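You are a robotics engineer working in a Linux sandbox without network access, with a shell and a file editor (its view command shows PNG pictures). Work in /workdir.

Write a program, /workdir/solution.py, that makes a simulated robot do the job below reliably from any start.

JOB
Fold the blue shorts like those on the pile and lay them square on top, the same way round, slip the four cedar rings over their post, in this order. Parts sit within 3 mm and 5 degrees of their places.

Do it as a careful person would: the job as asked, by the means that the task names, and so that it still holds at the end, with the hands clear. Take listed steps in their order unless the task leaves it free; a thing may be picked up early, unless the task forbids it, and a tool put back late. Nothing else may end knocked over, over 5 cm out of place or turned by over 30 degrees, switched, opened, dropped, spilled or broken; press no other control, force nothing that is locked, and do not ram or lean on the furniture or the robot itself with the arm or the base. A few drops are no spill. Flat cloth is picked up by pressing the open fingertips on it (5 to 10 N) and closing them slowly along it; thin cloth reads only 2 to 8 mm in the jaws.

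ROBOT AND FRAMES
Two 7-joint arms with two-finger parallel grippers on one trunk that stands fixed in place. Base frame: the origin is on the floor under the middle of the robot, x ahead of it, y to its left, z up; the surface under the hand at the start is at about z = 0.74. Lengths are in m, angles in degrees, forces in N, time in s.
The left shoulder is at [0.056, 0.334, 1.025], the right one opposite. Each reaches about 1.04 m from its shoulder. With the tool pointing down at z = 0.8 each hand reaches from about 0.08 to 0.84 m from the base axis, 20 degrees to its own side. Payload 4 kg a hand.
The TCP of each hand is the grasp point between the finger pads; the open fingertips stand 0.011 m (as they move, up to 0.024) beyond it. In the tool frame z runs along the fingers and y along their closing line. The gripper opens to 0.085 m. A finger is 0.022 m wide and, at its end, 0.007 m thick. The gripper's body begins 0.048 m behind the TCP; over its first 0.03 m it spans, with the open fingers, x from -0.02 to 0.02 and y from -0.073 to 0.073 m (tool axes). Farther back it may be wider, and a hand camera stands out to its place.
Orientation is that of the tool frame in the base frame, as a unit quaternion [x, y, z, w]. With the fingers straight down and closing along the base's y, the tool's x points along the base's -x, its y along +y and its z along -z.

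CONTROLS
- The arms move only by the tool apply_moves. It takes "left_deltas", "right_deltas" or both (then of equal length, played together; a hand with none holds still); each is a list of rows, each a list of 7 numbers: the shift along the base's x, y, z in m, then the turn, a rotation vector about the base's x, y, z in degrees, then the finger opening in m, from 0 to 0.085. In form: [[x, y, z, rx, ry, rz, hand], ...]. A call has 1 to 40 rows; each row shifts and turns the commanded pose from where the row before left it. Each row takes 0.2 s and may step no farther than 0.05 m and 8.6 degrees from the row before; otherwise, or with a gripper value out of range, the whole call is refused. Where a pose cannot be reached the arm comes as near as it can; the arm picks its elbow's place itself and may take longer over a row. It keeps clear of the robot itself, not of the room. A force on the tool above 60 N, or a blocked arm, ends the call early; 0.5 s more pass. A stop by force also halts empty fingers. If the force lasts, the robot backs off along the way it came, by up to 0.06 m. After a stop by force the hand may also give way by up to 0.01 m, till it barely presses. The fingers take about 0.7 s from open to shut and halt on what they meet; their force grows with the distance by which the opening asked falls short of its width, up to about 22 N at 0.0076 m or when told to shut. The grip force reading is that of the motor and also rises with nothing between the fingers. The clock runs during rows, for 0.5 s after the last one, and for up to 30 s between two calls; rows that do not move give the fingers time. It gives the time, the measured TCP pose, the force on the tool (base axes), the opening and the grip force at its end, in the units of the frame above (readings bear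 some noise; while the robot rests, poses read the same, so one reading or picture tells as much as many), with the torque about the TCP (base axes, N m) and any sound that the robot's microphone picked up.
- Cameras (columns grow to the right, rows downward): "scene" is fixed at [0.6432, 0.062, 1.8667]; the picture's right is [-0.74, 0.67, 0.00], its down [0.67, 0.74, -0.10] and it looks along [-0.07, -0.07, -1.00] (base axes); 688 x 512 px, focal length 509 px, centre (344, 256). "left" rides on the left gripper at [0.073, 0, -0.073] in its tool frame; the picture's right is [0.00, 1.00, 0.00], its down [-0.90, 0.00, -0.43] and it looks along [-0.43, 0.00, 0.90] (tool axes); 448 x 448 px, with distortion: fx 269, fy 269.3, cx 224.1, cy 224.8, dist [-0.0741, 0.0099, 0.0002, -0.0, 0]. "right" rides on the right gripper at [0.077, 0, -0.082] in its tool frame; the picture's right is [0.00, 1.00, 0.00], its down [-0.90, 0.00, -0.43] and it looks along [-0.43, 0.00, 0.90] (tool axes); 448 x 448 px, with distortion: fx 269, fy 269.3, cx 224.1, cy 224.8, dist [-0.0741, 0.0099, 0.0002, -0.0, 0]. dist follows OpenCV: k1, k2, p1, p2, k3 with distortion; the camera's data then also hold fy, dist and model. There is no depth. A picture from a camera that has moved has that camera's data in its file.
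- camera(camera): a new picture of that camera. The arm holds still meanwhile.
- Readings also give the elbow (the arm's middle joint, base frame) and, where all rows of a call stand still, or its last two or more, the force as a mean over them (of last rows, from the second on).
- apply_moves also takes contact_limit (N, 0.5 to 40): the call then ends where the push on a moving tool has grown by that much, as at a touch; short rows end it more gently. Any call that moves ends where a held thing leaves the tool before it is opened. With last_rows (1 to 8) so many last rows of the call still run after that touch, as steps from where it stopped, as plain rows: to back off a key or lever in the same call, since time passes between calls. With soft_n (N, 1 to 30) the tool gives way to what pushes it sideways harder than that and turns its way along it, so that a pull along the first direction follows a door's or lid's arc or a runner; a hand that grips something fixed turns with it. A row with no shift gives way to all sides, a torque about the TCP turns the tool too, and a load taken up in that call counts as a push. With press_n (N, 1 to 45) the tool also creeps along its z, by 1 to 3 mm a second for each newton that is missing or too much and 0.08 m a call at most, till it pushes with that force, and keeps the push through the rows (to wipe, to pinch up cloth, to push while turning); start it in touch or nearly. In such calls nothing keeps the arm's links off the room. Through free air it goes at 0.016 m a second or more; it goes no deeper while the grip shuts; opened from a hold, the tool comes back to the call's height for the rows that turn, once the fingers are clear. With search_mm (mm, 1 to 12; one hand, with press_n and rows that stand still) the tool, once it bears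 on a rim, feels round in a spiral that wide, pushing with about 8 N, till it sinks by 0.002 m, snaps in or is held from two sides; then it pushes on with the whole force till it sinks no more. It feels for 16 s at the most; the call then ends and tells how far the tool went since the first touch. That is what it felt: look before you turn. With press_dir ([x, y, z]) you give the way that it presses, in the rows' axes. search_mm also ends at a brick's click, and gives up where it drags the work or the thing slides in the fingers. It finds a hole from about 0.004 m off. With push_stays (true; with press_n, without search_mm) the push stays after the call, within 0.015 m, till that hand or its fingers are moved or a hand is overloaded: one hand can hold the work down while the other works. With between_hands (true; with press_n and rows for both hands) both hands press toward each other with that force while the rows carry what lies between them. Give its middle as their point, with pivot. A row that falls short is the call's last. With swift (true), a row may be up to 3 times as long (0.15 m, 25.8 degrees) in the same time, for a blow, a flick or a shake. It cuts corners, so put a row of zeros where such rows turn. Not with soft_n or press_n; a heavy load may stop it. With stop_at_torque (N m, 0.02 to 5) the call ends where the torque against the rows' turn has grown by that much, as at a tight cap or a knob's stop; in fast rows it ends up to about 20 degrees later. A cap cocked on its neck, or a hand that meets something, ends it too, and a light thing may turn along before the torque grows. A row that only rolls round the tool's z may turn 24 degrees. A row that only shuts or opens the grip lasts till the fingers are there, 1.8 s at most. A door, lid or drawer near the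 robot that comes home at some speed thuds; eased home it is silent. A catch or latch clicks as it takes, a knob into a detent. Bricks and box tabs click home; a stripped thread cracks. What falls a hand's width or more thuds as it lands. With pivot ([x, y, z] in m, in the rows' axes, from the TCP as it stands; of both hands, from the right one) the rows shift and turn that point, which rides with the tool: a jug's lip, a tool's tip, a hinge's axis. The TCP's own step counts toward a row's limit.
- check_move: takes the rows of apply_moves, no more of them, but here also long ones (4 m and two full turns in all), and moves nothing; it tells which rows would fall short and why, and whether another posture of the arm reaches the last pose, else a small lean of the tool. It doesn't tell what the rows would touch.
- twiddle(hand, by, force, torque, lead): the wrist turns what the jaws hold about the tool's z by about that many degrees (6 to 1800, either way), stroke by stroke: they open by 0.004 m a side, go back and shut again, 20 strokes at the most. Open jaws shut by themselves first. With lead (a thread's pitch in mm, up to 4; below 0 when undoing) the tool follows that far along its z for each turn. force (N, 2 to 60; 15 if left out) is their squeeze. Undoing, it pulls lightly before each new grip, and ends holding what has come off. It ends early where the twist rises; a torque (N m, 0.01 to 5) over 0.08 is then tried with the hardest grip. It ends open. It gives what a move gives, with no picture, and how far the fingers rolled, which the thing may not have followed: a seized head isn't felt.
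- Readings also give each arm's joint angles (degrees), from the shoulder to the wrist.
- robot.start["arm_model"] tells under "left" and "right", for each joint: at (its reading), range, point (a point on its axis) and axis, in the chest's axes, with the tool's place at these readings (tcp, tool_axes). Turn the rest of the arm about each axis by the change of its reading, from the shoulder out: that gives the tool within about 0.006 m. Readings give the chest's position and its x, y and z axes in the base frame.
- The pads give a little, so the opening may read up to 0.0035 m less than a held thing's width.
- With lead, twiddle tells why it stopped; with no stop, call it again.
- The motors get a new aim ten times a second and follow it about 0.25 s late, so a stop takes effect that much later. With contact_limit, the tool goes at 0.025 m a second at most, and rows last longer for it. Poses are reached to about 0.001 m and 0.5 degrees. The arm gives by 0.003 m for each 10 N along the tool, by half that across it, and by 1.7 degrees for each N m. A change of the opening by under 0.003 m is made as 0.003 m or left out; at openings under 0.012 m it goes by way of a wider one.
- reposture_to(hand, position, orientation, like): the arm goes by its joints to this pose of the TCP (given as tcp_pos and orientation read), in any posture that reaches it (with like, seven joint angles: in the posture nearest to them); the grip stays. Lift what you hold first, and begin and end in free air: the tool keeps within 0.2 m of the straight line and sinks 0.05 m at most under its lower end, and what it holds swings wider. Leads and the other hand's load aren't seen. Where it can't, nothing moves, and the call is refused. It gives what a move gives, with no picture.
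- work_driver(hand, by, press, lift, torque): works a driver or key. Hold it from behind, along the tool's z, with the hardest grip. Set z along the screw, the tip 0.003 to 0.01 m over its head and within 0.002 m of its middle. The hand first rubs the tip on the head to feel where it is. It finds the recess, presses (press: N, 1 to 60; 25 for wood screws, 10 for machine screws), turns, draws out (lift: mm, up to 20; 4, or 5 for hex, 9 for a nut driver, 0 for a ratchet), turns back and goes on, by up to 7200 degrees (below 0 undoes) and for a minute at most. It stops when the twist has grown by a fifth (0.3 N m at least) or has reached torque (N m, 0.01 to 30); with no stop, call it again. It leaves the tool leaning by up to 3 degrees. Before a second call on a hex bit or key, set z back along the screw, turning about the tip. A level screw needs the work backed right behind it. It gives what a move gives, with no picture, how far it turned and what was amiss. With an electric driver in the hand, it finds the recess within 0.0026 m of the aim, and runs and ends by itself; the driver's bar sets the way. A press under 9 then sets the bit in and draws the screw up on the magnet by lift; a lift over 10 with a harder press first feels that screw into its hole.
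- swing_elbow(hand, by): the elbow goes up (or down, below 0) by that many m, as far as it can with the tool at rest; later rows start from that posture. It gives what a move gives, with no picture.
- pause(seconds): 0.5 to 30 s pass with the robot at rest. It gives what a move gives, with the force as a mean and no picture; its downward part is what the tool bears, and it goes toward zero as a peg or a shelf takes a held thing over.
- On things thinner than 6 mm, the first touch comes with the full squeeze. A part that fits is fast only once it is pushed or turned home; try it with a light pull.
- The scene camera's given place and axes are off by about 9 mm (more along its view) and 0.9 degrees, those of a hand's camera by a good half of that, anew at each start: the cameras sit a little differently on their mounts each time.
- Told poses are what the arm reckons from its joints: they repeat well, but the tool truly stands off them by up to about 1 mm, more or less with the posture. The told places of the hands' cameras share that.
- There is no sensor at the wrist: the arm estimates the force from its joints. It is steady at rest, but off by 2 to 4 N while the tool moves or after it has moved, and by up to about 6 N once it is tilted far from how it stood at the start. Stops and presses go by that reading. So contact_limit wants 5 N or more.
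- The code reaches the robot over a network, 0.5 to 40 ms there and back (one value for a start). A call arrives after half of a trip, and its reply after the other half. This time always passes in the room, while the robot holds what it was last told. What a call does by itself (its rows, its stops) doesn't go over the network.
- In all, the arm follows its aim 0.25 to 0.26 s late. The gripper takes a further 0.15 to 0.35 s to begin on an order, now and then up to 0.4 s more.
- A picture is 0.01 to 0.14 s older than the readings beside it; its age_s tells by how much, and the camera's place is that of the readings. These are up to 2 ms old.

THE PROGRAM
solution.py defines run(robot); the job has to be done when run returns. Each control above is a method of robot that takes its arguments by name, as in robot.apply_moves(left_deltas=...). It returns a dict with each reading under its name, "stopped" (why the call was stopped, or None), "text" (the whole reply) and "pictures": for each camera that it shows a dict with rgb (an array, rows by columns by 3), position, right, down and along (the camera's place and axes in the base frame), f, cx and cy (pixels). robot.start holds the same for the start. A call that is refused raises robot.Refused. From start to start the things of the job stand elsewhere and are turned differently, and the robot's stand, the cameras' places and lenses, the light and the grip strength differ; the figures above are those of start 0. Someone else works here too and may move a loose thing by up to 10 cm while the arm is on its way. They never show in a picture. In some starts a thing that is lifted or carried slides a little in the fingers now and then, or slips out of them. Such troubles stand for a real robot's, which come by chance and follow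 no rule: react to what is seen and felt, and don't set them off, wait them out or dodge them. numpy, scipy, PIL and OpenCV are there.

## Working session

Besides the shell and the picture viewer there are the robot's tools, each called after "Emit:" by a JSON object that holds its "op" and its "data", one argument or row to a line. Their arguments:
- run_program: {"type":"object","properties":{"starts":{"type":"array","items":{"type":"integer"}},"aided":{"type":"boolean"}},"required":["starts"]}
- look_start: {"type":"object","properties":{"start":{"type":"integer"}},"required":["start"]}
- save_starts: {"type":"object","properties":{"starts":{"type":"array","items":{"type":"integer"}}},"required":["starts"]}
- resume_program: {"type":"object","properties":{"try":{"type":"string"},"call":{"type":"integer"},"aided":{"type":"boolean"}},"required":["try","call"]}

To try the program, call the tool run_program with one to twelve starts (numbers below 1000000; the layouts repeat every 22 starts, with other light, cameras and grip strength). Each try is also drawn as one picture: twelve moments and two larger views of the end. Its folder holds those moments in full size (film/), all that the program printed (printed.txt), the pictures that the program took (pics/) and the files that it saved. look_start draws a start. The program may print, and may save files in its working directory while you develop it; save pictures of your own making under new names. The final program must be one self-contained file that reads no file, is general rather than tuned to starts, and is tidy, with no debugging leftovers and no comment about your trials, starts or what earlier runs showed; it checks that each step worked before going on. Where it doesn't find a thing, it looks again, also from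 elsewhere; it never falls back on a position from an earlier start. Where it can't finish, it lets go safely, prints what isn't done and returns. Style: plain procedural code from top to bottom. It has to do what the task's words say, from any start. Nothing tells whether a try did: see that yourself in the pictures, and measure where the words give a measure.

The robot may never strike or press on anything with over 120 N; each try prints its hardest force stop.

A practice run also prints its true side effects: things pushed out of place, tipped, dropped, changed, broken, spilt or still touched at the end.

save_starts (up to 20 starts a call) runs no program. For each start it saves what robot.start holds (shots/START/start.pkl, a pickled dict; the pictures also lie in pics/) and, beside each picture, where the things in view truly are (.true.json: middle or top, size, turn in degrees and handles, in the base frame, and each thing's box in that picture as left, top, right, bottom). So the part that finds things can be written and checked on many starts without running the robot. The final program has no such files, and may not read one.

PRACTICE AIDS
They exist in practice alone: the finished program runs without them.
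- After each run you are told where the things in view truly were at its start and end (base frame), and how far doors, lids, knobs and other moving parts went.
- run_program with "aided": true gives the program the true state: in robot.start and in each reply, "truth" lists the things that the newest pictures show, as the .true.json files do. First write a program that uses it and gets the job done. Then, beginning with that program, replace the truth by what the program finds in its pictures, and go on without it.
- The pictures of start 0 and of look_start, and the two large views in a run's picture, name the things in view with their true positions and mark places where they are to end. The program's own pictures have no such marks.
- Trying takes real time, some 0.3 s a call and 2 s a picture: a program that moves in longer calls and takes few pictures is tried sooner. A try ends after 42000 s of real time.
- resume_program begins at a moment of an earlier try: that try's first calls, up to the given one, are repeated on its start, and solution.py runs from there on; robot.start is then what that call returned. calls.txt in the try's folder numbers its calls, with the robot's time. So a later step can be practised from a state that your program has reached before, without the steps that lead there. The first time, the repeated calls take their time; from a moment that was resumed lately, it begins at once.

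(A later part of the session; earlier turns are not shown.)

View /workdir/v/a.png

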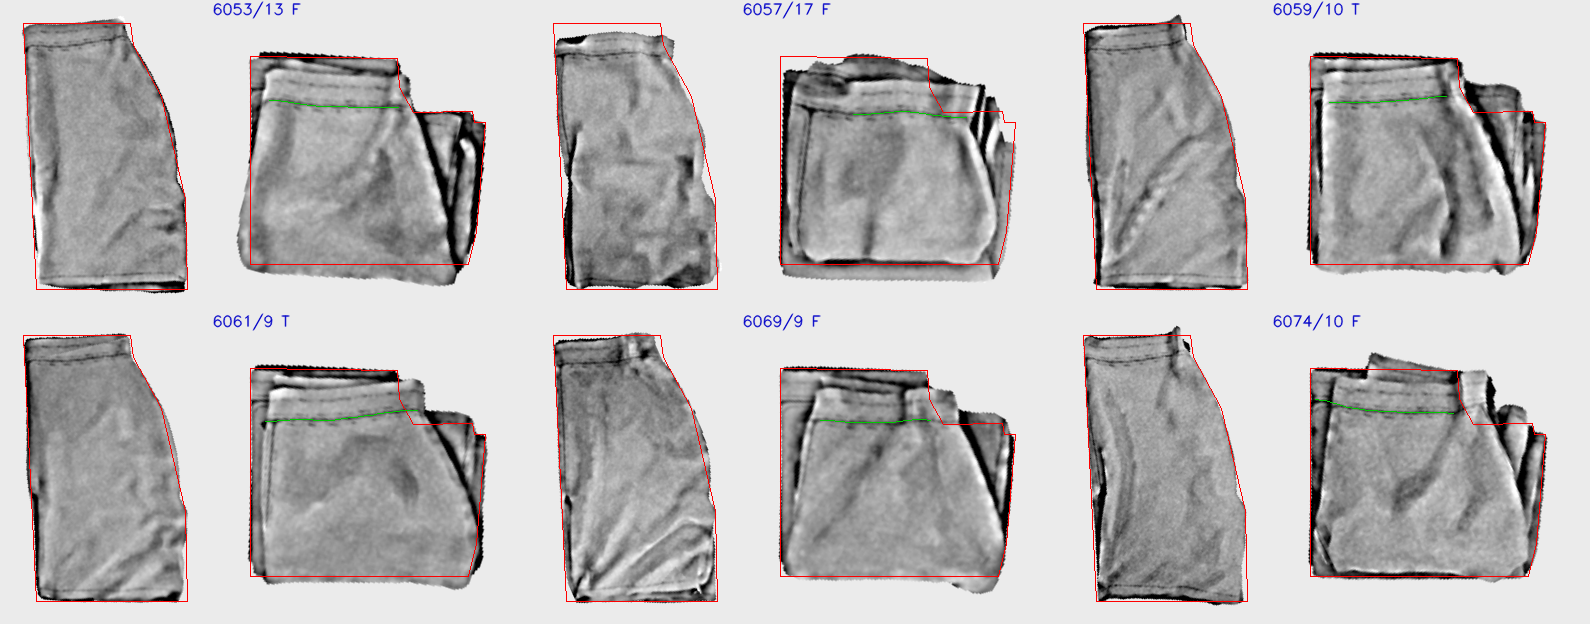

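```bash
cd /workdir; ls; cat all.sh; cat src/f.py
```

```text
all.sh
cache
cloth.py
dg.py
dry.py
e1.py
e2.py
ed.py
fake.py
final_026.py
fl.py
gs.py
hc.py
hf.py
hs.py
hv.py
jit.py
lab.py
lay.py
log.txt
lp.py
mk.sh
mont.py
mos.py
nk.py
nt.py
nv.py
op.py
op1.py
ops.py
pb.py
pb2.py
pics
piles.pkl
pk.py
plans.py
plans2.py
plans3.py
plans4.py
pt.py
pv.py
real.py
runs
sc.py
seq.py
sf.py
sg.py
shots
show.py
side.py
sim.py
sl.py
sl2.py
solution.py
sp.py
src
src_018
src_020
src_021
src_023
src_024
src_025
src_026
src_027
src_028
src_030
src_031
st.py
st2.py
start0
strips.py
t1.py
t10.py
t11.py
t12.py
t13.py
t14.py
t2.py
t3.py
t4.py
t5.py
t6.py
t7.py
t8.py
t9.py
tab.py
tb.py
tb2.py
tb3.py
tv.py
util.py
v
views.py
world.py
wq.py
wv.py
x1.py
x2.py
x3.py
x4.py
x5.py
x6.py
x7.py
y1.py
y2.py
y3.py
y4.py
y5.py
y6.py
y7.py
#!/bin/bash
cd /workdir; ./mk.sh src/m.py src/p.py src/c.py src/s.py src/r.py src/l.py src/b.py src/f.py src/z.py "$@"


# ---------------------------------------------------------------- handling the cloth

HEAP, WAIST_BITE, CROSS_BITES, CROSS_FOLD, LAYER = 0.075, 0.068, {"left": 0.04, "right": 0.069}, 0.244, 0.0022
END_PITCHES = (45, 45), (20, 45), (-10, 45)
MOST_STEPS, MOST_SECONDS = 100, 35000


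def fingertip(hand):
    return position(hand) + orientation(hand).apply([0, 0, 0.02])


def holding(hand, tip, rotation):
    """The pose that has the shut fingertips at tip, tipped as far as the reach needs and clear of table and pile."""
    rotation = reaching(hand, tip - rotation.apply([0, 0, 0.02]), rotation)
    rotation = reaching(hand, tip - rotation.apply([0, 0, 0.02]), rotation)
    p = tip - rotation.apply([0, 0, 0.02])
    ground = TABLE + 0.003 + PILE_HEIGHT * (on_pile(p, 0.04) > 0)
    return at(p, max(p[2], ground + hangs_below(rotation, 0.035))), rotation


def grip_way(hand, point, inward, opening, bite=0.0, layers=0, facing=None, lean=0):
    """Waypoints that press the open fingertips on the cloth, and waypoints that close them.

    Without a bite both fingers close on the point. With one, the point is on the cloth's edge: the inner finger rests on
    the layers that far inside while the outer one sweeps along the table and gathers them.
    """
    def tipping(width):
        return turn(leftward(inward), -min(np.degrees(layers * LAYER / (width + 0.008)), 13))

    def pose(width, rotation):
        tipped, outer = tipping(width) * rotation, inward * (bite - width - 0.004)
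        sink = -0.002 if off_table(point + outer, 0.008) else 0.005
        sweep = outer - sink * UP + tipping(width).apply(inward) * (width / 2 + 0.004)
        return at(point, TABLE + 0.001) + (sweep if bite else 0) - tip_offset(tipped, width), tipped

    wrists = [point + inward * (bite and bite - width / 2) - WRIST * tipping(width).apply(-UP) for width in (opening, 0.014)]
    rotation = level(hand, at(max(wrists, key=lambda p: span(p, shoulder(hand))), TABLE + 0.07), inward, lean)
    if facing is not None and rotation.apply([1, 0, 0]) @ facing < 0 and lean_of(rotation) < 28:
        rotation = rotation * turn(UP, 180)
    p, tipped = pose(opening, rotation)
    down = [(p + height * UP, tipped, opening, rows) for height, rows in ((0.05, 1), (0.008, 2), (0, 1))]
    widths = np.linspace(opening, 0.014, 5)[1:] if bite else [0.045] * int(opening > 0.055)
    return down, [(*pose(width, rotation), width) for width in widths] + [(*pose(0.014 if bite else 0.035, rotation), 0.0)]


def pinch_way(hand, point, closing, opening, lean=0):
    """A pinch that closes along the given direction if the arm can manage that, else as near to it as it can."""
    easiest = wrap(2 * (outward(hand, point) + 90 - heading(closing))) / 2
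    for part in np.linspace(0.7 * (lean > 0), 1, 10):
        inward = way(heading(closing) + part * easiest)
        if lean_of(level(hand, at(point, TABLE + 0.05), inward)) < 56 and strain(hand, point, inward) < 0.015:
            break
    return grip_way(hand, point, inward, opening, lean=lean)


def manageable(ways):
    """Whether the arms reach these grips and keep clear of each other."""
    poses = {hand: ways[hand][0][0][:2] for hand in ways}
    return all(slack(hand, *poses[hand]) > -0.006 for hand in ways) and (len(ways) == 1 or crowding(
        {hand: poses[hand][0] for hand in HANDS}, {hand: poses[hand][1].apply(UP) for hand in HANDS}) < 0.015)


def pinches(points, closings, opening):
    """Ways for the left and the right hand to pinch two points, leaning apart if the arms need the room. Or None."""
    if off_table(np.array(points), 0.008).any():
        return None
    for leans in ((0, 0), (32, 0), (0, 32), (32, 32), (52, 0), (0, 52), (52, 52)):
        ways = {hand: pinch_way(hand, point, closing, opening, lean) for hand, point, closing, lean in zip(HANDS, points, closings, leans)}
        if manageable(ways):
            return ways
    return None


def hover(hand, p, rotation):
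    above = at(p, TABLE + HOVER - 0.03)
    return travel(hand, above, reaching(hand, above, rotation))


def holds(hand):
    return now["opening"][hand] == 0 and 0.0012 < gap(hand) < 0.032


def let_go(aways):
    """Open, and draw each hand off the cloth along its direction."""
    ways = {}
    for hand, away in aways.items():
        p, rotation = position(hand), orientation(hand)
        off, clear = p + 0.04 * away + 0.018 * UP, at(p + 0.05 * away, max(p[2] + 0.018, TABLE + HOVER))
        off, clear = (q - over(np.linalg.norm(q - shoulder(hand)), 1.015) * way(outward(hand, q)) for q in (off, clear))
        ways[hand] = [(None, None, min(gap(hand) + 0.028, OPEN)), (off, reaching(hand, off, rotation)),
                      (clear, reaching(hand, clear, rotation), OPEN)]
    if not move(ways):
        for hand in aways:
            rise(hand)


def unroll():
    """Let go of the cross fold: the outer fingers sweep the gathered cloth out again, then both hands draw back."""
    ways = {}
    for hand in HANDS:
        rotation, opening = orientation(hand), CROSS_BITES[hand] + 0.015
        swept = position(hand) + (opening - gap(hand)) / 2 * unit(at(position(hand) - position(other(hand)))) + 0.004 * UP
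        back = swept - 0.05 * rotation.apply(UP) + 0.02 * UP
        ways[hand] = [(swept, rotation, opening, 2), (back,), (at(back, TABLE + HOVER), None, OPEN)]
    if not move(ways):
        for hand in HANDS:
            rise(hand)


def grip(ways):
    """Take the cloth with each hand along its waypoints. If any hand misses, all let go."""
    for hand in sorted(HANDS, key=lambda hand: hand == now["looked"], reverse=True):
        hover(hand, *ways[hand][0][0][:2]) if hand in ways else rest(hand)
    move({hand: ways[hand][0] for hand in ways})
    down = all(np.linalg.norm(position(hand) - ways[hand][0][-1][0]) < 0.02 for hand in ways)
    if down and not move({hand: ways[hand][1] for hand in ways}):
        move({hand: ways[hand][1][-1:] for hand in ways})
    if all(holds(hand) for hand in ways):
        return True
    let_go({hand: np.zeros(3) for hand in ways})
    return False


def carry(ways):
    """Play waypoints with cloth in hand. After a stop, go on with the rest, so that the cloth still comes down gently."""
    while not move(ways) and any(holds(hand) for hand in ways):
        reached = np.argmin(sum(np.linalg.norm(np.array([p[0] for p in ways[hand]]) - position(hand), axis=1) for hand in ways))
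        ways = {hand: points[reached + 1:] for hand, points in ways.items()}
        if not all(ways.values()):
            break
    return all(holds(hand) for hand in ways)


def within_reach(tips):
    """Places for the fingertips, shifted together until the arms can hold cloth there."""
    front, ahead = now["table"]
    for hand in list(tips) * 6:
        arm = tips[hand] - shoulder(hand)
        pull = (over(0.36, span(arm, 0)) - over(np.linalg.norm(arm), 1.03)) * unit(at(arm)) - over((tips[hand] - front) @ ahead, 0.63) * ahead
        tips = {h: tip + pull for h, tip in tips.items()}
    return tips


def tauten(height, most):
    """Lift the cloth, draw the hands apart until it pulls, and tell how far apart they should stay."""
    middle, line = (fingertip("left") + fingertip("right")) / 2, at(fingertip("left") - fingertip("right"))

    def apart(width):
        tips = within_reach({hand: at(middle + SIDE[hand] * width / 2 * unit(line), TABLE + height) for hand in HANDS})
        return {hand: [holding(hand, tips[hand], orientation(hand))] for hand in HANDS}

    width = span(line, 0) - 0.006
    if carry(apart(width)) and most > width:
        move(apart(most), step=np.clip((most - width) / 25, 0.003, 0.005), contact_limit=7)
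    return np.linalg.norm(fingertip("left") - fingertip("right")) - 0.003


def lay(lead, plan, width, lengths, onto_pile=False):
    """Lift the cloth with both hands till it hangs free, then lower it on a slope so that it comes to lie flat behind them."""
    _, place, forward = plan
    ground = TABLE + onto_pile * (PILE_HEIGHT + 0.006)
    middle, line = (fingertip("left") + fingertip("right")) / 2, fingertip("left") - fingertip("right")
    first, last = (wrap(heading(v) - 90) + 90 for v in (line, SIDE[lead] * leftward(forward)))

    def tips(centre, angle, hang):
        heights = {hand: ground + 0.01 + hang * (lengths[hand] + 0.02) for hand in HANDS}
        half = np.sqrt(width ** 2 - (heights["left"] - heights["right"]) ** 2) / 2
        return within_reach({hand: at(centre + SIDE[hand] * half * way(angle), heights[hand]) for hand in HANDS})

    run = (place - sum(tips(place - (max(lengths.values()) + 0.08) * forward, last, 1).values()) / 2) @ forward
    stages = [(middle + part * (place - run * forward - middle), first + part * (last - first), hang, 0, rows)
              for part, hang, rows in ((0.1, 0.85, 1), (0.3, 1, 1), (0.55, 1, 1), (0.85, 1, 1), (1, 1, 3))]
    stages += [(place - part * run * forward, last, hang, 1 - part, 3) for part, hang in ((0.8, 0.83), (0.55, 0.56), (0.28, 0.28), (0, 0))]

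    def waypoints(hand, lean, pitch):
        yaw = outward(hand, position(hand)) + wrap(yaw_of(orientation(hand)) - outward(hand, position(hand)))
        for centre, angle, hang, laid, rows in stages:
            tip = tips(centre, angle, hang)[hand]
            out = outward(hand, tip)
            rotation = turn(way(angle - 90), -13 * SIDE[hand] * (width < 0.25)) * upright(out + np.clip(yaw + angle - first - out, -140, 140))
            rotation = turn(leftward(forward), pitch * laid) * turn(way(out - 90), lean * (1 - onto_pile * laid)) * rotation
            yield *holding(hand, tip, rotation), None, rows

    def tightness(ways):
        places = {hand: np.array([point[0] for point in ways[hand]]) for hand in HANDS}
        return over(crowding(places, {hand: np.array([point[1].apply(UP) for point in ways[hand]]) for hand in HANDS}), 0.01).sum()

    held = carry(min(({hand: list(waypoints(hand, lean, pitch)) for hand, lean, pitch in zip(HANDS, leans, pitches)}
                      for pitches in (END_PITCHES if onto_pile else [(0, 0)])
                      for leans in ((0, 0), (35, 0), (0, 35), (60, 0), (0, 60))), key=tightness))
    now["released"] = [fingertip(hand) for hand in HANDS]
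    held = held and span(np.mean(now["released"], 0), place) < 0.04
    if onto_pile:
        unroll()
    else:
        let_go({hand: unit(0.6 * forward + SIDE[hand] * way(last)) for hand in HANDS})
    now["shorts"] = np.array([place - 0.5 * max(lengths.values()) * forward])
    return held


def fetch(a, b):
    """Pull the shorts by one of two points to where the hands can take both."""
    spots = on_table(np.arange(0.04, 0.5, 0.02)[:, None], np.arange(-0.4, 0.5, 0.02)).reshape(-1, 3)
    blocked = on_pile(spots, 0.08) + sum(over(0.15, span(spots, thing["place"])) for thing in now["things"])
    options = []
    for point, second in ((a, b), (b, a)):
        follows = spots + unit(at(second - spots)) * np.minimum(span(second, spots), span(a, b))[:, None]
        cost = np.minimum(taking_cost(spots, follows), taking_cost(follows, spots)) + 10 * blocked
        cost += 10 * (on_pile((spots + point) / 2, 0.06) + on_pile((spots + now["shorts"].mean(0)) / 2, 0.06))
        cost += 0.1 * abs(span(spots, point) - 0.15) + over(span(a, b), span(second, spots))
        cost += 3 * over(dot(unit(at(spots - point)), unit(at(now["shorts"].mean(0) - point))), -0.1)
        for hand in HANDS:
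            total = cost + 10 * (strain(hand, point) + strain(hand, spots)) + 30 * off_table(point, 0.015)
            options.append((total.min(), hand, point, spots[total.argmin()]))
    _, hand, point, goal = min(options, key=lambda option: option[0])
    if grip({hand: pinch_way(hand, point, unit(at(goal - point)), 0.045)}):
        rotation = upright(yaw_of(orientation(hand)))
        carry({hand: [holding(hand, at(p, TABLE + z), rotation) for p, z in ((point, 0.04), (goal, 0.04), (goal, 0.012))]})
        let_go({hand: unit(at(goal - point))})


def corner_pairs(view, corners, waist, inset):
    """Pairs of points to hang the shorts from, the best first: worth, left point, right point, the hand at the waist.

    Good ones are sewn corners at both ends of a long, smooth edge, best of all a side seam; in a heap, those farthest
    apart. Bad ones have a twist between them, or are the last pair again.
    """
    found, pairs, cells = [], [], view["points"][view["mask"] > 0][::10]
    lobes = [view["points"][lobe][::5] for lobe in blobs(view["distance"] < -0.043, 12)]
    for point, inward, sewn in corners:
        if waist and span(waist["band"], point).min() < 0.085:
            sewn = 1 if not waist["seam"] or span(point, waist["seam"][0]) > 0.16 else -0.5
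        lobe = min(((span(lobe, point).min(), k) for k, lobe in enumerate(lobes + [point + 0.16 * inward[None]])))[1]
        found.append((point + inset * inward, 0.05 * sewn + now["dice"].normal(0, 0.01 * min(now["tries"], 4)), lobe))
    for k, (a, first, lobe) in enumerate(found):
        for b, second, second_lobe in found[:k]:
            if span(a, b) > 0.19:
                left, holder = (dot(cells - a, leftward(b - a)) > 0).mean(), None
                inner = 0.01 * np.sign(left - 0.5) * leftward(unit(b - a))
                worth = (0.42 - abs(span(a, b) - 0.42)) * (5 if view["area"] < HEAP else 1)
                worth += first + second - 2 * view["area"] * min(left, 1 - left)
                worth -= min(0.2 * roughness(view, a + inner, b + inner), 0.1) + 0.3 * (lobe != second_lobe)
                worth -= 0.2 * all(min(span(a, p), span(b, p)) < 0.07 for p in now["released"])
                for end, side in waist["sides"] if waist else []:
                    for hand, p, q in (("left", a, b), ("right", b, a)):
                        if span(p, end) < 0.05:
                            worth += max(0.6 * (unit(q - p) @ side - 0.8), -0.06)
                            holder = hand if unit(q - p) @ side > 0.8 else holder
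                pairs += [(worth, a, b, holder), (worth, b, a, holder and other(holder))]
    return sorted(pairs, key=lambda pair: -pair[0])


def lead_for(view, left, right):
    """The hand that leads when cloth held at these points is laid the same way up. Turned over, its held edge would curl."""
    aside = dot(view["edge"] - right, leftward(left - right))
    return "left" if aside.max() + aside.min() > 0 else "right"


def open_out(view, pairs):
    """Hang the shorts from one of these pairs of points and lay them down again.

    Pinched well inside the outline, only the uppermost layer comes along, so that a fold falls open.
    """
    def cost(pair):
        worth, left, right, holder = pair
        return 0.1 * (taking_cost(left, right) + now["openings"][lead_for(view, left, right), holder][0]) - worth

    for worth, *points, holder in sorted(pairs[:10], key=cost):
        ways = pinches(points, [way(outward(hand, p) + 90) for hand, p in zip(HANDS, points)], 0.05)
        if ways:
            if grip(ways):
                lead, width = lead_for(view, *points), tauten(0.28, 0.475)
                width = width if width < 0.466 else 0.4
                lay(lead, plan_opening(lead, width, holder), width, dict.fromkeys(HANDS, 0.44))
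            return
    fetch(*pairs[0][1:3])


def spreading_grips(ends):
    """The hand that leads, the plan for laying down, and both hands' ways to the ends of the waistband. Or None."""
    options = []
    for lead in HANDS:
        points, closings = zip(*ends[::SIDE[lead]])
        ways = pinches(points, closings, 0.04)
        if ways:
            plan = plan_spreading(lead, heading(points[0] - points[1]))
            options.append((taking_cost(*points) + plan[0], lead, plan, ways))
    return min(options, key=lambda option: option[0])[1:] if options else None


def spread(lead, plan, ways):
    """Hang the shorts from both ends of the waistband and lay them flat. False if the hands did not get both ends."""
    return grip(ways) and lay(lead, plan, tauten(0.25, WAIST - 0.03), dict.fromkeys(HANDS, 0.44))


def halving_grips(view, seam, down):
    """The hand for the hems, both hands' ways to their grips, and where the fingers meet the two hems. Or None.

    The grips are set a little toward the upper half, since the lower one has to go round the fingers.
    """
    legs = find_legs(view, seam - BAND * down, down)
    if not legs:
        return None
    middle = leave(view, seam, -down)
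    down = unit(at((legs[0] + legs[1]) / 2 - middle))
    tips = [corner - 0.025 * down + side * 0.02 * leftward(down) for corner, side in zip(legs, (1, -1))]
    across = unit(at(tips[1] - tips[0]))
    across = across if span(*tips) > 0.04 and abs(across @ down) < 0.45 else -leftward(down)
    hems, middle = (tips[0] + tips[1]) / 2 - 0.006 * across, middle + 0.013 * leftward(down)
    for lead in sorted(HANDS, key=lambda hand: halving_cost(hand, middle, hems) + now["halving"][hand][0]):
        for lean in (0, 40, 54):
            ways = {lead: grip_way(lead, hems, across, OPEN),
                    other(lead): grip_way(other(lead), middle, down, OPEN, WAIST_BITE, 2, lean=lean)}
            if manageable(ways):
                return lead, ways, tips
    return None


def slide(hand, start, end):
    """Press the shut fingertips on the cloth and push it along the table."""
    (press, _), (slid, _) = (pinch_way(hand, p, way(outward(hand, p) + 90), 0.0) for p in (start, end))
    rest(other(hand))
    hover(hand, *press[0][:2])
    go(hand, opening=0.0)
    move({hand: press + [(*slid[-1][:3], 3), slid[0]]})


def halve(lead, ways, tips):
    """Fold the flat shorts lengthwise: hang them from their middle line and lay them down sideways.

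    Returns the way from hems to waist of the folded shorts, or None.
    """
    if span(*tips) > 0.066:
        for tip, second in (tips, tips[::-1]):
            slide(lead, tip, (tip + second) / 2 + 0.027 * unit(tip - second))
    if grip(ways) and lay(lead, now["halving"][lead], tauten(0.15, LENGTH - 0.02), {lead: 0.25, other(lead): 0.19}):
        return -leftward(now["halving"][lead][2])
    return None


def fold_grip(hand, view, origin, ahead):
    """A hand's ways to its end of the cross fold, closing as nearly along the fold as the arm's reach allows."""
    inward, bite = -SIDE[hand] * leftward(ahead), CROSS_BITES[hand]
    on_fold = placed((HALVED[0, 0] - CROSS_FOLD, 0.13), origin, ahead)
    easier = np.sign(wrap(2 * (outward(hand, leave(view, on_fold, -inward)) + 90 - heading(inward))))
    for skew in range(0, 31, 6):
        along = way(heading(inward) + easier * skew)
        point = leave(view, on_fold - 0.8 * bite * (along @ ahead) * ahead, -inward)
        down, closing = grip_way(hand, point, along, min(bite + 0.02, OPEN), bite, 3.5, ahead)
        if all(slack(hand, *pose[:2]) > -0.004 for pose in down + closing):
            break
    return down, closing


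def stack(view, origin, ahead, thinnest):
    """Take the halved shorts at both ends of their cross fold, let waist and legs hang, and lay them on the pile.

    Returns None if the grip missed or is too thin to hold both side seams, else whether the fold was brought to its place.
    """
    if not grip({hand: fold_grip(hand, view, origin, ahead) for hand in HANDS}):
        return None
    if gap("right") < thinnest:
        return unroll()
    middle = (fingertip("left") + fingertip("right")) / 2
    sides = np.percentile((view["edge"] - middle) @ -leftward(ahead), (1, 99))
    place = placed((FOLDED_LENGTH + 0.009 - CROSS_FOLD, FOLDED_WIDTH / 2 - 0.009 - sides.mean()), *now["pile"])
    width = span(fingertip("left"), fingertip("right"))
    return lay("right", (0, place, -now["pile"][1]), width, dict.fromkeys(HANDS, CROSS_FOLD), onto_pile=True)


def touch_down(hand, point, closing, opening):
    """Lower the fingertips until they press on cloth of unknown thickness."""
    down, _ = pinch_way(hand, point, closing, opening)
    p, rotation = down[-1][:2]
    rest(other(hand))
    hover(hand, p, rotation)
    go(hand, p + 0.095 * UP, rotation, opening)
    go(hand, p + PILE_HEIGHT * (on_pile(point, 0) > 0) * UP, contact_limit=6)


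def smooth(point):
    """Flatten the shorts on the pile: set the fingertips on them and open them across."""
    hand = nearest(point)
    touch_down(hand, point, leftward(now["pile"][1]), 0.013)
    rotation = orientation(hand)
    tip = position(hand) + tip_offset(rotation, 0.013) + 0.003 * UP
    move({hand: [(tip - tip_offset(rotation, opening), rotation, opening) for opening in np.linspace(0.013, 0.08, 5)]})
    rise(hand)


def take_up(point):
    """Pinch the uppermost layer at a point, lift the shorts by it and draw them out over the free part of the table."""
    hand = nearest(point)
    touch_down(hand, point, way(outward(hand, point) + 90), 0.05)
    go(hand, position(hand) - 0.001 * UP, opening=0.0)
    if not holds(hand):
        return let_go({hand: np.zeros(3)})
    _, place, forward = now["spreading"][min(HANDS, key=lambda lead: now["spreading"][lead][0])]
    tips = [at(point, TABLE + 0.55)] + [at(place - back * forward, TABLE + z) for back, z in ((0.42, 0.55), (0.24, 0.25), (0, 0.01))]
    carry({hand: [holding(hand, within_reach({hand: tip})[hand], upright(outward(hand, tip))) for tip in tips]})
    let_go({hand: forward})
    now["shorts"] = np.array([place - 0.25 * forward])


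def find_shorts(height, thickness):
    """Look at the shorts where they should be, or else search the table."""
    view = look(now["shorts"].mean(0), height, thickness)
    if view is None:
        places = [p for p in find_blue(scan()) if on_pile(p, 0) == 0]
        view = look(places[0]) if places else None
    if view:
        now["shorts"] = view["edge"]
    return view


def lateness():
    """How much of the patience for folding is used up, from 0 to 1."""
    return max(now["steps"] / MOST_STEPS, (time.monotonic() - now["began"]) / MOST_SECONDS)


def flatten_and_halve():
    """Work the shorts flat and fold them lengthwise. Returns the way from their hems to their waist, or None."""
    spreads = tangled = stuck = 0
    while lateness() < 1:
        small = len(now["shorts"]) > 1 and np.ptp(now["shorts"], axis=0).max() < 0.36
        view = find_shorts(0.33 if small else 0.48, 0.012 if small else 0.005)
        now["steps"] += 1
        if view is None or view["area"] < 0.035:
            take_up((view["middle"] if view else placed(PILE_MIDDLE, *now["pile"])) + at(now["dice"].normal(0, 0.01, 3)))
            continue
        corners = find_corners(view)
        waist = find_waist(view, corners) if view["area"] > HEAP else None
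        grips = waist and waist["seam"] and view["area"] > 0.148 and halving_grips(view, *waist["seam"])
        if grips:
            ahead = halve(*grips)
            if ahead is not None:
                return ahead
            continue
        whole = waist and waist["whole"] and spreads < (6 if view["area"] > 0.18 else 3)
        ends = waist["ends"] if whole else waist and view["area"] > 0.16 and not spreads and waist["tucked"]
        grips = ends and spreading_grips(ends)
        if grips:
            spreads += 1 if not spread(*grips) else 3 if whole else 2
            continue
        spreads, tangled, stuck = 0, (tangled + 1) * (view["area"] < 0.125), stuck + (view["area"] >= 0.125)
        if waist and stuck > 3:
            corners, waist, stuck = [corner for corner in corners if span(waist["band"], corner[0]).min() > 0.12], None, 0
        pairs = corner_pairs(view, corners, waist, 0.05 if tangled % 5 == 3 else 0.024)
        if pairs and tangled % 5 < 4:
            open_out(view, pairs)
        else:
            take_up(pairs[0][1] if pairs else view["middle"])
        now["tries"] += 1
    return None


def laid_out(points, origin, ahead):
    """Points as distances ahead of and to the right of an origin."""
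    return (points - origin) @ np.c_[ahead, -leftward(ahead)]


def halved_neatly(view, origin, ahead):
    """Whether the halved shorts fill their outline, with no layer of the waist sagging out of it."""
    edge = laid_out(view["edge"][::3], origin, ahead)
    inside = np.array([cv2.pointPolygonTest(np.float32(HALVED), tuple(point), True) for point in edge.tolist()])
    faults = -inside[edge[:, 0] > 0.12].min(initial=0) / 0.02, -inside.min() / 0.03, inside.max() / 0.035
    return max(faults) < 1 + 8 * over(lateness(), 0.7)


def lies_neatly(bare):
    """Whether the shorts on the pile are smooth, show their waistband along its far side, and stick out nowhere."""
    view = look(placed(PILE_MIDDLE, *now["pile"]), 0.5, PILE_HEIGHT + 0.01, pile=True)
    band = find_band(view) if view else None
    if band is None:
        return False
    outline, band = laid_out(view["edge"], *now["pile"]), laid_out(band, *now["pile"])
    now.update(outline=outline, height=PILE_HEIGHT + 0.01)
    beyond = np.c_[-outline, outline - (FOLDED_LENGTH, FOLDED_WIDTH)].max(1)
    beyond = np.minimum(beyond / 0.0155, sample(bare, "distance", view["edge"]) / 0.007)
    slopes = np.hypot(*np.gradient(cv2.GaussianBlur(view["shade"], (0, 0), 1.5)))
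    creases = slopes[depth_in(view["points"], *now["pile"], (0.03, 0.2), (-0.19, -0.05)) > 0].mean()
    short = FOLDED_LENGTH - BAND - band[:, 0].mean()
    return max(beyond.max(), creases / 0.02, abs(short - 0.01) / 0.018) < 1 + over(lateness(), 0.3)


def fold_and_stack(ahead):
    """Put the halved shorts on the pile and judge them there. What is not neat is opened out again while there is time."""
    now["steps"] += 1
    for thinnest in (0.005, 0.004, 0):
        view = find_shorts(0.44, 0.008)
        if view is None:
            return False
        origin, ahead, *_ = fit_shape(view, HALVED, [heading(ahead)])
        if not halved_neatly(view, origin, ahead):
            leg = placed((-0.18, 0.23), origin, ahead)
            if view["area"] < 0.14 and sample(view, "distance", leg) < -0.02:
                take_up(leg)
            return False
        bare = look_at_pile()
        find_pile(bare)
        laid = stack(view, origin, ahead, thinnest) if bare else None
        if laid is not None:
            for spot in ((0.04, 0.215), (0.04, 0.07)) if laid else ():
                smooth(placed(spot, *now["pile"]))
            neat = lies_neatly(bare) and laid
            if neat or lateness() > 0.88:
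                now["shorts"] = np.zeros((0, 3))
            else:
                now.update(outline=PILE, height=PILE_HEIGHT - 0.004)
                take_up(placed((FOLDED_LENGTH - 0.035, 0.15), *now["pile"]))
            return neat
    return False


def fold_shorts():
    """Work the shorts from a heap to the pile. Each step is judged by the next look, and a bad one is undone."""
    now.update(steps=0, tries=0, released=[UP], dice=np.random.default_rng(0))
    plan_unfolding()
    for attempt in range(4):
        view = find_shorts(0.33, 0.012) if barred(now["berth"]) else None
        pairs = view and barred(now["berth"]) and corner_pairs(view, find_corners(view), None, 0.024)
        if pairs:
            open_out(view, pairs)
            now["tries"] += 1
    move_pile(now["berth"], 0.025, True)
    now["berth"] = now["pile"]
    plan_unfolding()
    while len(now["shorts"]) and lateness() < 1:
        ahead = flatten_and_halve()
        if ahead is not None and fold_and_stack(ahead):
            return True
    return False
```

```bash
cd /workdir; cat src/z.py; cat src/d.py | head -80; cat src/v2.py src/v4.py; cat hv.py
```

```text
# ---------------------------------------------------------------- the job

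def run(robot):
    begin(robot)
    if not survey():
        print("Not done: the shorts, the pile, the post or the rings were not found; nothing was moved.")
    else:
        place = now["pile"]
        make_room()
        if not fold_shorts():
            print("Not done: the shorts do not lie folded on the pile.")
        if not move_pile(place, 0.007, False):
            print("Not done: the pile is not back in its place.")
        if not return_post():
            print("Not done: the post is not back in its place.")
        if not thread_rings():
            print("Not done: not all four rings are on the post.")
    for hand in HANDS:
        rise(hand)
    for hand in HANDS:
        rest(hand)


# ---------------------------------------------------------------- dev
import time, os, pickle, traceback
T0 = time.time()
def fmt(x):
    if isinstance(x, (np.ndarray, float, np.floating)): return np.round(np.asarray(x, float), 3).tolist()
    if isinstance(x, (tuple, list)): return [fmt(y) for y in x]
    if isinstance(x, dict): return '<view>' if 'mask' in x else '<pic>' if 'rgb' in x else '<ways>' if 'left' in x and isinstance(x['left'], tuple) else {k: fmt(v) for k, v in x.items()}
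    if isinstance(x, Rotation): return 'R'
    return x
def log(*a):
    with open("log.txt", "a") as f: print(*[fmt(x) for x in a], file=f)
def note(tag, *hands):
    r = now["reading"]
    extra = [l for l in r['text'].split('\n') if l and not l.startswith(('stops so far', 'left_', 'right_', 'chest', 'time_s')) and 'allow a turn' not in l]
    log(f"   {tag} t={r['time_s']} real={time.time()-T0:.0f}", *[f"{h[0]}:{np.round(r[h+'_tcp_pos'],3).tolist()} lean{lean_of(orientation(h)):.0f} F{r[h+'_force']} g{r[h+'_finger_gap']}" for h in hands], extra or '')
_move, _travel = move, travel
def move(ways, **k):
    ok = _move(ways, **k); note('move' if ok else 'MOVE!', *ways); return ok
def travel(hand, p, rotation):
    ok = _travel(hand, p, rotation)
    if not ok: note('TRAVEL!', hand); log('   wanted', p)
    return ok
def photo(hand, tag=""):
    r = now["robot"].camera(camera=hand); now["n"] = now.get("n", 0) + 1
    if not tag: now["looked"] = hand
    p = dict(r["pictures"][hand], camera=hand, gap=gap(hand) if hand in HANDS else 0)
    for t in r.get("truth") or []:
        if t["name"] == "blue shorts": now["true"] = t
    pickle.dump(dict(pic=p, truth=r.get("truth"), mount=now["mount"][hand], t=now["reading"]["time_s"]), open(f"s{now['n']:03d}{tag}.pkl", "wb"))
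    if tag: log("   PHOTO", now["n"], tag, hand)
    return p
_look = look
def look(*a, **k):
    v = _look(*a, **k); now["v"] = now.get("v", 0) + 1
    log("VIEW", now["v"], "pic", now["n"], v and v["area"], {k: now.get("true", {}).get(k) for k in ("own_corners", "neck", "top_z", "lies_open")})
    if v: np.savez_compressed(f"v{now['v']:02d}.npz", origin=v["points"][0, 0], rgb=np.clip(v["rgb"], 0, 255).astype(np.uint8), mask=v["mask"])
    return v
def traced(name, args=True, result=True):
    f = globals()[name]
    def g(*a, **k):
        if args: log(">", name, f"real={time.time()-T0:.0f}", *(a if args is True else args(*a)))
        r = f(*a, **k)
        if result: log("<", name, r if result is True else result(r))
        return r
    globals()[name] = g
for n in ("calibrate", "shift", "thread", "lay", "halve", "stack", "move_pile", "drag", "push", "fetch", "take_up", "slide", "tauten", "make_room", "return_post", "thread_rings"): traced(n)
traced("fit_shape", False, lambda r: [r[0], r[1], r[2].max(), np.median(r[2])])
for n in ("find_legs", "find_table", "list_things", "grip", "spot", "fold_shorts"): traced(n, False)
traced("spread", lambda l, p, w: (l, p)); traced("halved_neatly", False); traced("open_out", lambda v, a: a[:1], False); traced("smooth"); traced("find_waist", False, lambda w: w and {k: w[k] for k in ("ends", "whole", "seam")})
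_survey = survey
def survey():
    ok = _survey(); log("SURVEY", ok, now["mount"], now.get("pile")); pickle.dump({k: now.get(k) for k in ("table", "pile", "mount", "things")}, open("world.pkl", "wb")); return ok
START = int(("x_start0" + os.getcwd()).split("start")[-1].split("_")[0].split("/")[0])
CAP = 1e9
_find_shorts = find_shorts
def find_shorts(*a):
    v = _find_shorts(*a)
    if time.time() - T0 > CAP + 1200 * (a[0] == 0.44): raise TimeoutError
    return v
_fold_shorts = fold_shorts
def fold_shorts():
    try: return _fold_shorts()
    except TimeoutError: log("TIME"); return False
    except Exception: log(traceback.format_exc()); print("EXC"); return False
_run = run
def run(robot):
    try: _run(robot)
    except Exception: log(traceback.format_exc()); print("EXC")
_find_pile = find_pile
def find_pile(view):
    guess = now["pile"]; v = _find_pile(view); o, a = now["pile"]
    log("PILE", placed(PILE_MIDDLE, o, a), heading(a), "guess", placed(PILE_MIDDLE, *guess), heading(guess[1])); return v
_choose = choose_berth
def choose_berth():
    b = _choose(); log("BERTH", placed(PILE_MIDDLE, *b), heading(b[1]), "from", placed(PILE_MIDDLE, *now["pile"]), heading(now["pile"][1])); return b
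CAP = 7200
_ln = lies_neatly
def lies_neatly(bare):
    ok = _ln(bare); log("NEAT", ok); log("TRUTH", now.get("true")); log("PILEPOSE", *now["pile"]); return ok
_po = plan_opening
def plan_opening(*a):
    r = _po(*a); log("OPENING", *a, r); return r
CAP = 2900
_ln2, _hn2 = lies_neatly, halved_neatly
def lies_neatly(bare):
    _ln2(bare); raise TimeoutError
def halved_neatly(*a):
    if not _hn2(*a): raise TimeoutError
    return True
def fold_shorts():
    try: return _fold_shorts()
    except TimeoutError: log("TIME"); raise
# before and after each halving, in the strip's frame
import sys,re,glob,pickle,cv2,numpy as np
from fake import module
m=module(); ims=[]
for a in sys.argv[2:]:
    st,k=a.split(':'); k=int(k); d=f'runs/{sys.argv[1]}_start{st}'; L=open(d+'/log.txt').read()
    T=L[L.index(f'VIEW {k} '):].split('\nVIEW')[0]; f=[x for x in T.split('\n') if x.startswith('< fit_shape')][0]
    o,ah=[np.array(eval(x)) for x in re.findall(r'\[[^\[]*?\]',f)[:2]]
    z=np.load(f'{d}/v{k:02d}.npz'); v=m.read_cloth(m.grid(z['origin']+[.6,.6,0],.6,m.CELL),z['rgb'].astype(np.float32),z['mask']>0)
    S=750; rx=(-.28,.32); ry=(-.08,.36); X=np.arange(rx[1],rx[0],-1/S); Y=np.arange(*ry,1/S); P=m.placed(np.stack(np.broadcast_arrays(X[:,None],Y[None,:]),-1),o,ah)
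    s=v['shade']; hp=s-cv2.GaussianBlur(s,(0,0),4); g=np.clip(150+hp*300+(s-np.median(s[v['mask']>0]))*130,0,255); g[v['mask']==0]=235; v['g']=g
    im=cv2.cvtColor(m.sample(v,'g',P).astype(np.uint8),cv2.COLOR_GRAY2BGR); px=lambda p:np.round(np.c_[(p[:,1]-ry[0])*S,(rx[1]-p[:,0])*S]).astype(np.int32)
    cv2.polylines(im,[px(m.HALVED)],True,(0,0,255),1); t=eval(T.split('\n')[0][T.index('{'):])
    for p in px(m.laid_out(np.array(t['own_corners']),o,ah)): cv2.circle(im,tuple(p.tolist()),4,(0,160,0),2)
    cv2.putText(im,a,(2,14),0,.5,(200,0,0),1,cv2.LINE_AA); ims.append(im)
cv2.imwrite('v/a.png',np.hstack(ims))
```

```bash
cd /workdir; export OMP_NUM_THREADS=1; ./all.sh src/d.py src/v2.py; python hv.py 031 6052:12 6060:8 6070:12 6075:10; cat nv.py; cat src/s.py
```

```text
# every judged stack of a run: strip before, and the top view after, in the pile's frame, with the judge's numbers
import sys,re,glob,pickle,cv2,numpy as np
from fake import module
from multiprocessing import Pool
def job(d):
    m=module(); L=open(d+'/log.txt').read().split('\n'); out=[]; m.now.update(pickle.load(open(d+'/world.pkl','rb')))
    def view(k):
        z=np.load(f'{d}/v{k:02d}.npz'); P=m.grid(z['origin']+[.6,.6,0],.6,m.CELL); return m.read_cloth(P,z['rgb'].astype(np.float32),z['mask']>0)
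    def draw(v,o,a,rx,ry,S=1000):
        X=np.arange(rx[1],rx[0],-1/S); Y=np.arange(*ry,1/S); P=m.placed(np.stack(np.broadcast_arrays(X[:,None],Y[None,:]),-1),o,a)
        s=v['shade']; hp=s-cv2.GaussianBlur(s,(0,0),4); g=np.clip(150+hp*300+(s-np.median(s[v['mask']>0]))*130,0,255); g[v['mask']==0]=235; v['g']=g
        return cv2.cvtColor(m.sample(v,'g',P).astype(np.uint8),cv2.COLOR_GRAY2BGR),lambda p:np.round(np.c_[(p[:,1]-ry[0])*S,(rx[1]-p[:,0])*S]).astype(np.int32)
    for i,l in enumerate(L):
        if l.startswith('PILEPOSE'):
            o,a=[np.array(eval(x)) for x in re.findall(r'\[.*?\]',l)]; V=[x for x in L[:i] if x.startswith('VIEW')][-1].split(); k=int(V[1]); v=view(k); bare=view(k-1); band=m.find_band(v)
            loc=lambda p:(p-o)@np.c_[a,-m.leftward(a)]
            E=loc(v['edge']); B=loc(bare['edge']); box=lambda E:np.round(1000*np.r_[-E[:,0].min(),E[:,0].max()-.26,-E[:,1].min(),E[:,1].max()-.294]).astype(int)
            beyond=np.minimum(np.c_[-E,E-(.26,.294)].max(1),m.sample(bare,'distance',v['edge'])); sl=np.hypot(*np.gradient(cv2.GaussianBlur(v['shade'],(0,0),1.5)))
            cr=sl[m.depth_in(v['points'],o,a,(.03,.2),(-.19,-.05))>0].mean()
            name=f"{d.split('start')[-1]}/{k}"
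            txt=f"{name:8} {L[i-2][5]} seen n/f/l/r {box(E)} bare {box(B)} beyond {beyond.max()*1000:.0f} crease {cr:.3f} band {band is not None and round(1000*(loc(band)[:,0].mean()+.04-.26))}"
            im,px=draw(v,o,a,(-.06,.33),(-.05,.35),800); cv2.polylines(im,[px(m.PILE)],True,(0,0,255),1)
            if band is not None: cv2.polylines(im,[px(loc(band))],False,(0,200,0),1)
            cv2.putText(im,name+' '+L[i-2][5],(2,14),0,.5,(200,0,0),1,cv2.LINE_AA)
            st=[x for x in L[:i] if x.startswith('> stack')][-1]; o2,a2=[np.array(eval(x)) for x in re.findall(r'\[.*?\]',st)[:2]]
            im2,px=draw(view(k-2),o2,a2,(-.26,.29),(-.04,.33),800*.39/.55); cv2.polylines(im2,[px(m.HALVED)],True,(0,0,255),1)
            out.append((txt,np.hstack([cv2.resize(im2,(210,312)),cv2.resize(im,(320,312))])))
    return out
if __name__=='__main__':
    D=sorted(sum((glob.glob(f'runs/{a}*') for a in sys.argv[1:]),[]))
    with Pool(2) as p: R=sum(p.map(job,D,1),[])
    print(*[r[0] for r in R],sep='\n'); ims=[r[1] for r in R]; ims+=[ims[0]*0]*(-len(ims)%3); cv2.imwrite('v/a.png',np.vstack([np.hstack(ims[k:k+3]) for k in range(0,len(ims),3)]))


# ---------------------------------------------------------------- the table and what is on it

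def brightening(pictures, normal, offsets, along):
    """How strongly the pictures turn from dark to bright across a line, for each offset along its normal."""
    points = TABLE * UP + offsets[:, None, None] * normal + along[:, None] * leftward(normal)
    total = np.zeros(len(offsets))
    for picture in pictures:
        rgb, seen = colours(picture, points)
        shade = np.log(rgb.sum(-1) + 30)
        seen &= (rgb.max(-1) > 30) & ~blue(rgb)
        step = shade[4:] - shade[:-4]
        total[2:-2] += (np.sign(step) * np.clip(abs(step) - 0.15, 0, 0.5) * (seen[4:] & seen[:-4])).sum(1)
    return gaussian_filter1d(total, 1)


def find_table(first, later):
    """The middle of the table's front edge and the direction into the table. Its ends show only in later pictures."""
    offsets, angles = np.arange(0.3, 0.65, 0.004), np.arange(-70, 70.1, 1.0)
    scores = np.array([brightening(first, way(a), offsets, np.arange(-0.7, 0.7, 0.02)) for a in angles])
    best = np.unravel_index(scores.argmax(), scores.shape)
    ahead, front = way(angles[best[0]]), offsets[best[1]]
    middles, depths = np.arange(-0.45, 0.45, 0.004), front + np.arange(0.02, TABLE_DEPTH, 0.02)
    right = brightening(first + later, leftward(ahead), middles - TABLE_LENGTH / 2, -depths)
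    left = brightening(first + later, -leftward(ahead), -middles[::-1] - TABLE_LENGTH / 2, depths)[::-1]
    return at(front * ahead + bool(later) * middles[(left + right).argmax()] * leftward(ahead), TABLE), ahead


def on_table(depth, along):
    """The point so far into the table and so far to the left of its middle."""
    front, ahead = now["table"]
    return front + np.multiply.outer(depth, ahead) + np.multiply.outer(along, leftward(ahead))


def off_table(points, margin):
    """How far points lie outside the table top, shrunk by a margin."""
    front, ahead = now["table"]
    depth, along = dot(points - front, ahead), dot(points - front, leftward(ahead))
    return over(abs(depth - TABLE_DEPTH / 2), TABLE_DEPTH / 2 - margin) + over(abs(along), TABLE_LENGTH / 2 - margin)


def on_pile(points, margin, pose=None):
    return depth_in(points, *(pose or now["pile"]), (-margin, FOLDED_LENGTH + margin), (-FOLDED_WIDTH - margin, margin))


def scan(depth=0.21, shift=0.0):
    """Pictures along the whole table."""
    pictures = []
    for along in (0.57, 0.19, -0.19, -0.57):
        target = on_table(depth, along + shift)
        hand = nearest(target)
        pictures.append(glance(hand, target, 0.52, np.clip(wrap(heading(now["table"][1]) - outward(hand, target)), -60, 60)))
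    return pictures


def lying_place(eye, p):
    """Where a thing truly is that shows at a point of the table: it may have fallen on the pile."""
    raised = p + (eye - p) * (now.get("height", 0) + 0.004) / (eye[2] - p[2])
    return raised if "pile" in now and on_pile(raised, -0.01) else p


def list_things(pictures):
    """The loose rings and the post in the pictures, each at the place given by the nearest of them.

    Seen from afar, the rings on the post seem to lie beside it.
    """
    things = []
    found = [(mounted(picture)[0], wooden_things(picture, at(on_table(TABLE_DEPTH / 2, 0), RESTING), 0.85)) for picture in pictures]
    for kind in ("post", "ring"):
        seen = sorted(((span(p, eye), lying_place(eye, p)) for eye, shown in found for p in shown[kind]), key=lambda s: s[0])
        for group in groups([place for _, place in seen], 0.036):
            far, place = seen[group[0]]
            if all(span(place, t["place"]) > (0.07 if far > 0.3 else 0.055) for t in things if t["kind"] == "post"):
                things.append({"kind": kind, "place": place})
    return things


def every(kind):
    return [thing for thing in now["things"] if thing["kind"] == kind]


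def find_things(pictures):
    """Find the post and the rings that are not yet on it, looking again from elsewhere while some are missing."""
    for depth, shift in ((0.21, 0), (0.42, -0.1), (0.12, 0.15), (None, None)):
        now["things"] = list_things(pictures)
        if len(every("post")) == 1 and len(every("ring")) >= 4 - now["threaded"]:
            return True
        if depth:
            pictures += [glance(nearest(post["place"]), post["place"], 0.3) for post in every("post")] + scan(depth, shift)
    return False


def find_blue(pictures):
    """The middles of the blue things on the table, the largest first."""
    points = grid(on_table(TABLE_DEPTH / 2, 0) + 0.015 * UP, 0.9, 0.006)
    votes = np.zeros(points.shape[:2])
    for picture in pictures:
        rgb, seen = colours(picture, points)
        votes += seen * np.where(blue(rgb), 1, -1.1)
    cloth = closed((votes > 0) & (off_table(points, 0) == 0), 0.006, 0.006).astype(np.uint8)
    parts = max((blobs(cv2.erode(cloth, disk(depth, 0.006)), 15) for depth in (0.03, 0.05, 0.07)), key=lambda parts: min(len(parts), 2))
    return [points[part].mean(0) for part in parts]


def survey():
    """Find the table, the rings, the post, the pile and the shorts, and calibrate both hands' cameras."""
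    pictures = [dict(picture, camera=name, gap=OPEN) for name, picture in now["robot"].start["pictures"].items()]
    now.update(table=find_table(pictures, []), threaded=0)
    views = scan()
    now["table"] = find_table(pictures, views)
    find_things(views)
    for hand in HANDS[::-1]:
        rings = sorted(every("ring"), key=lambda ring: abs(span(ring["place"], shoulder(hand)) - 0.55))
        if not any(calibrate(hand, ring["place"]) for ring in rings):
            return False
    now["table"] = find_table(pictures, views)
    find_things(views)
    places = find_blue(views)[:2]
    if len(places) < 2:
        places = find_blue(scan(0.4, 0.1))[:2]
    views = [view for view in (look(place, 0.45, PILE_HEIGHT - 0.004, pile=True) for place in places) if view]
    if len(views) < 2 or not every("post"):
        return False
    fits = [fit_shape(view, PILE, range(0, 360, 45)) for view in views]
    k = np.argmin([np.hstack(fit[2:]).max() for fit in fits])
    now.update(pile=fits[k][:2], outline=PILE, height=PILE_HEIGHT - 0.004, shorts=views[1 - k]["edge"])
    return np.percentile(np.hstack(fits[k][2:]), 90) < 0.015
```

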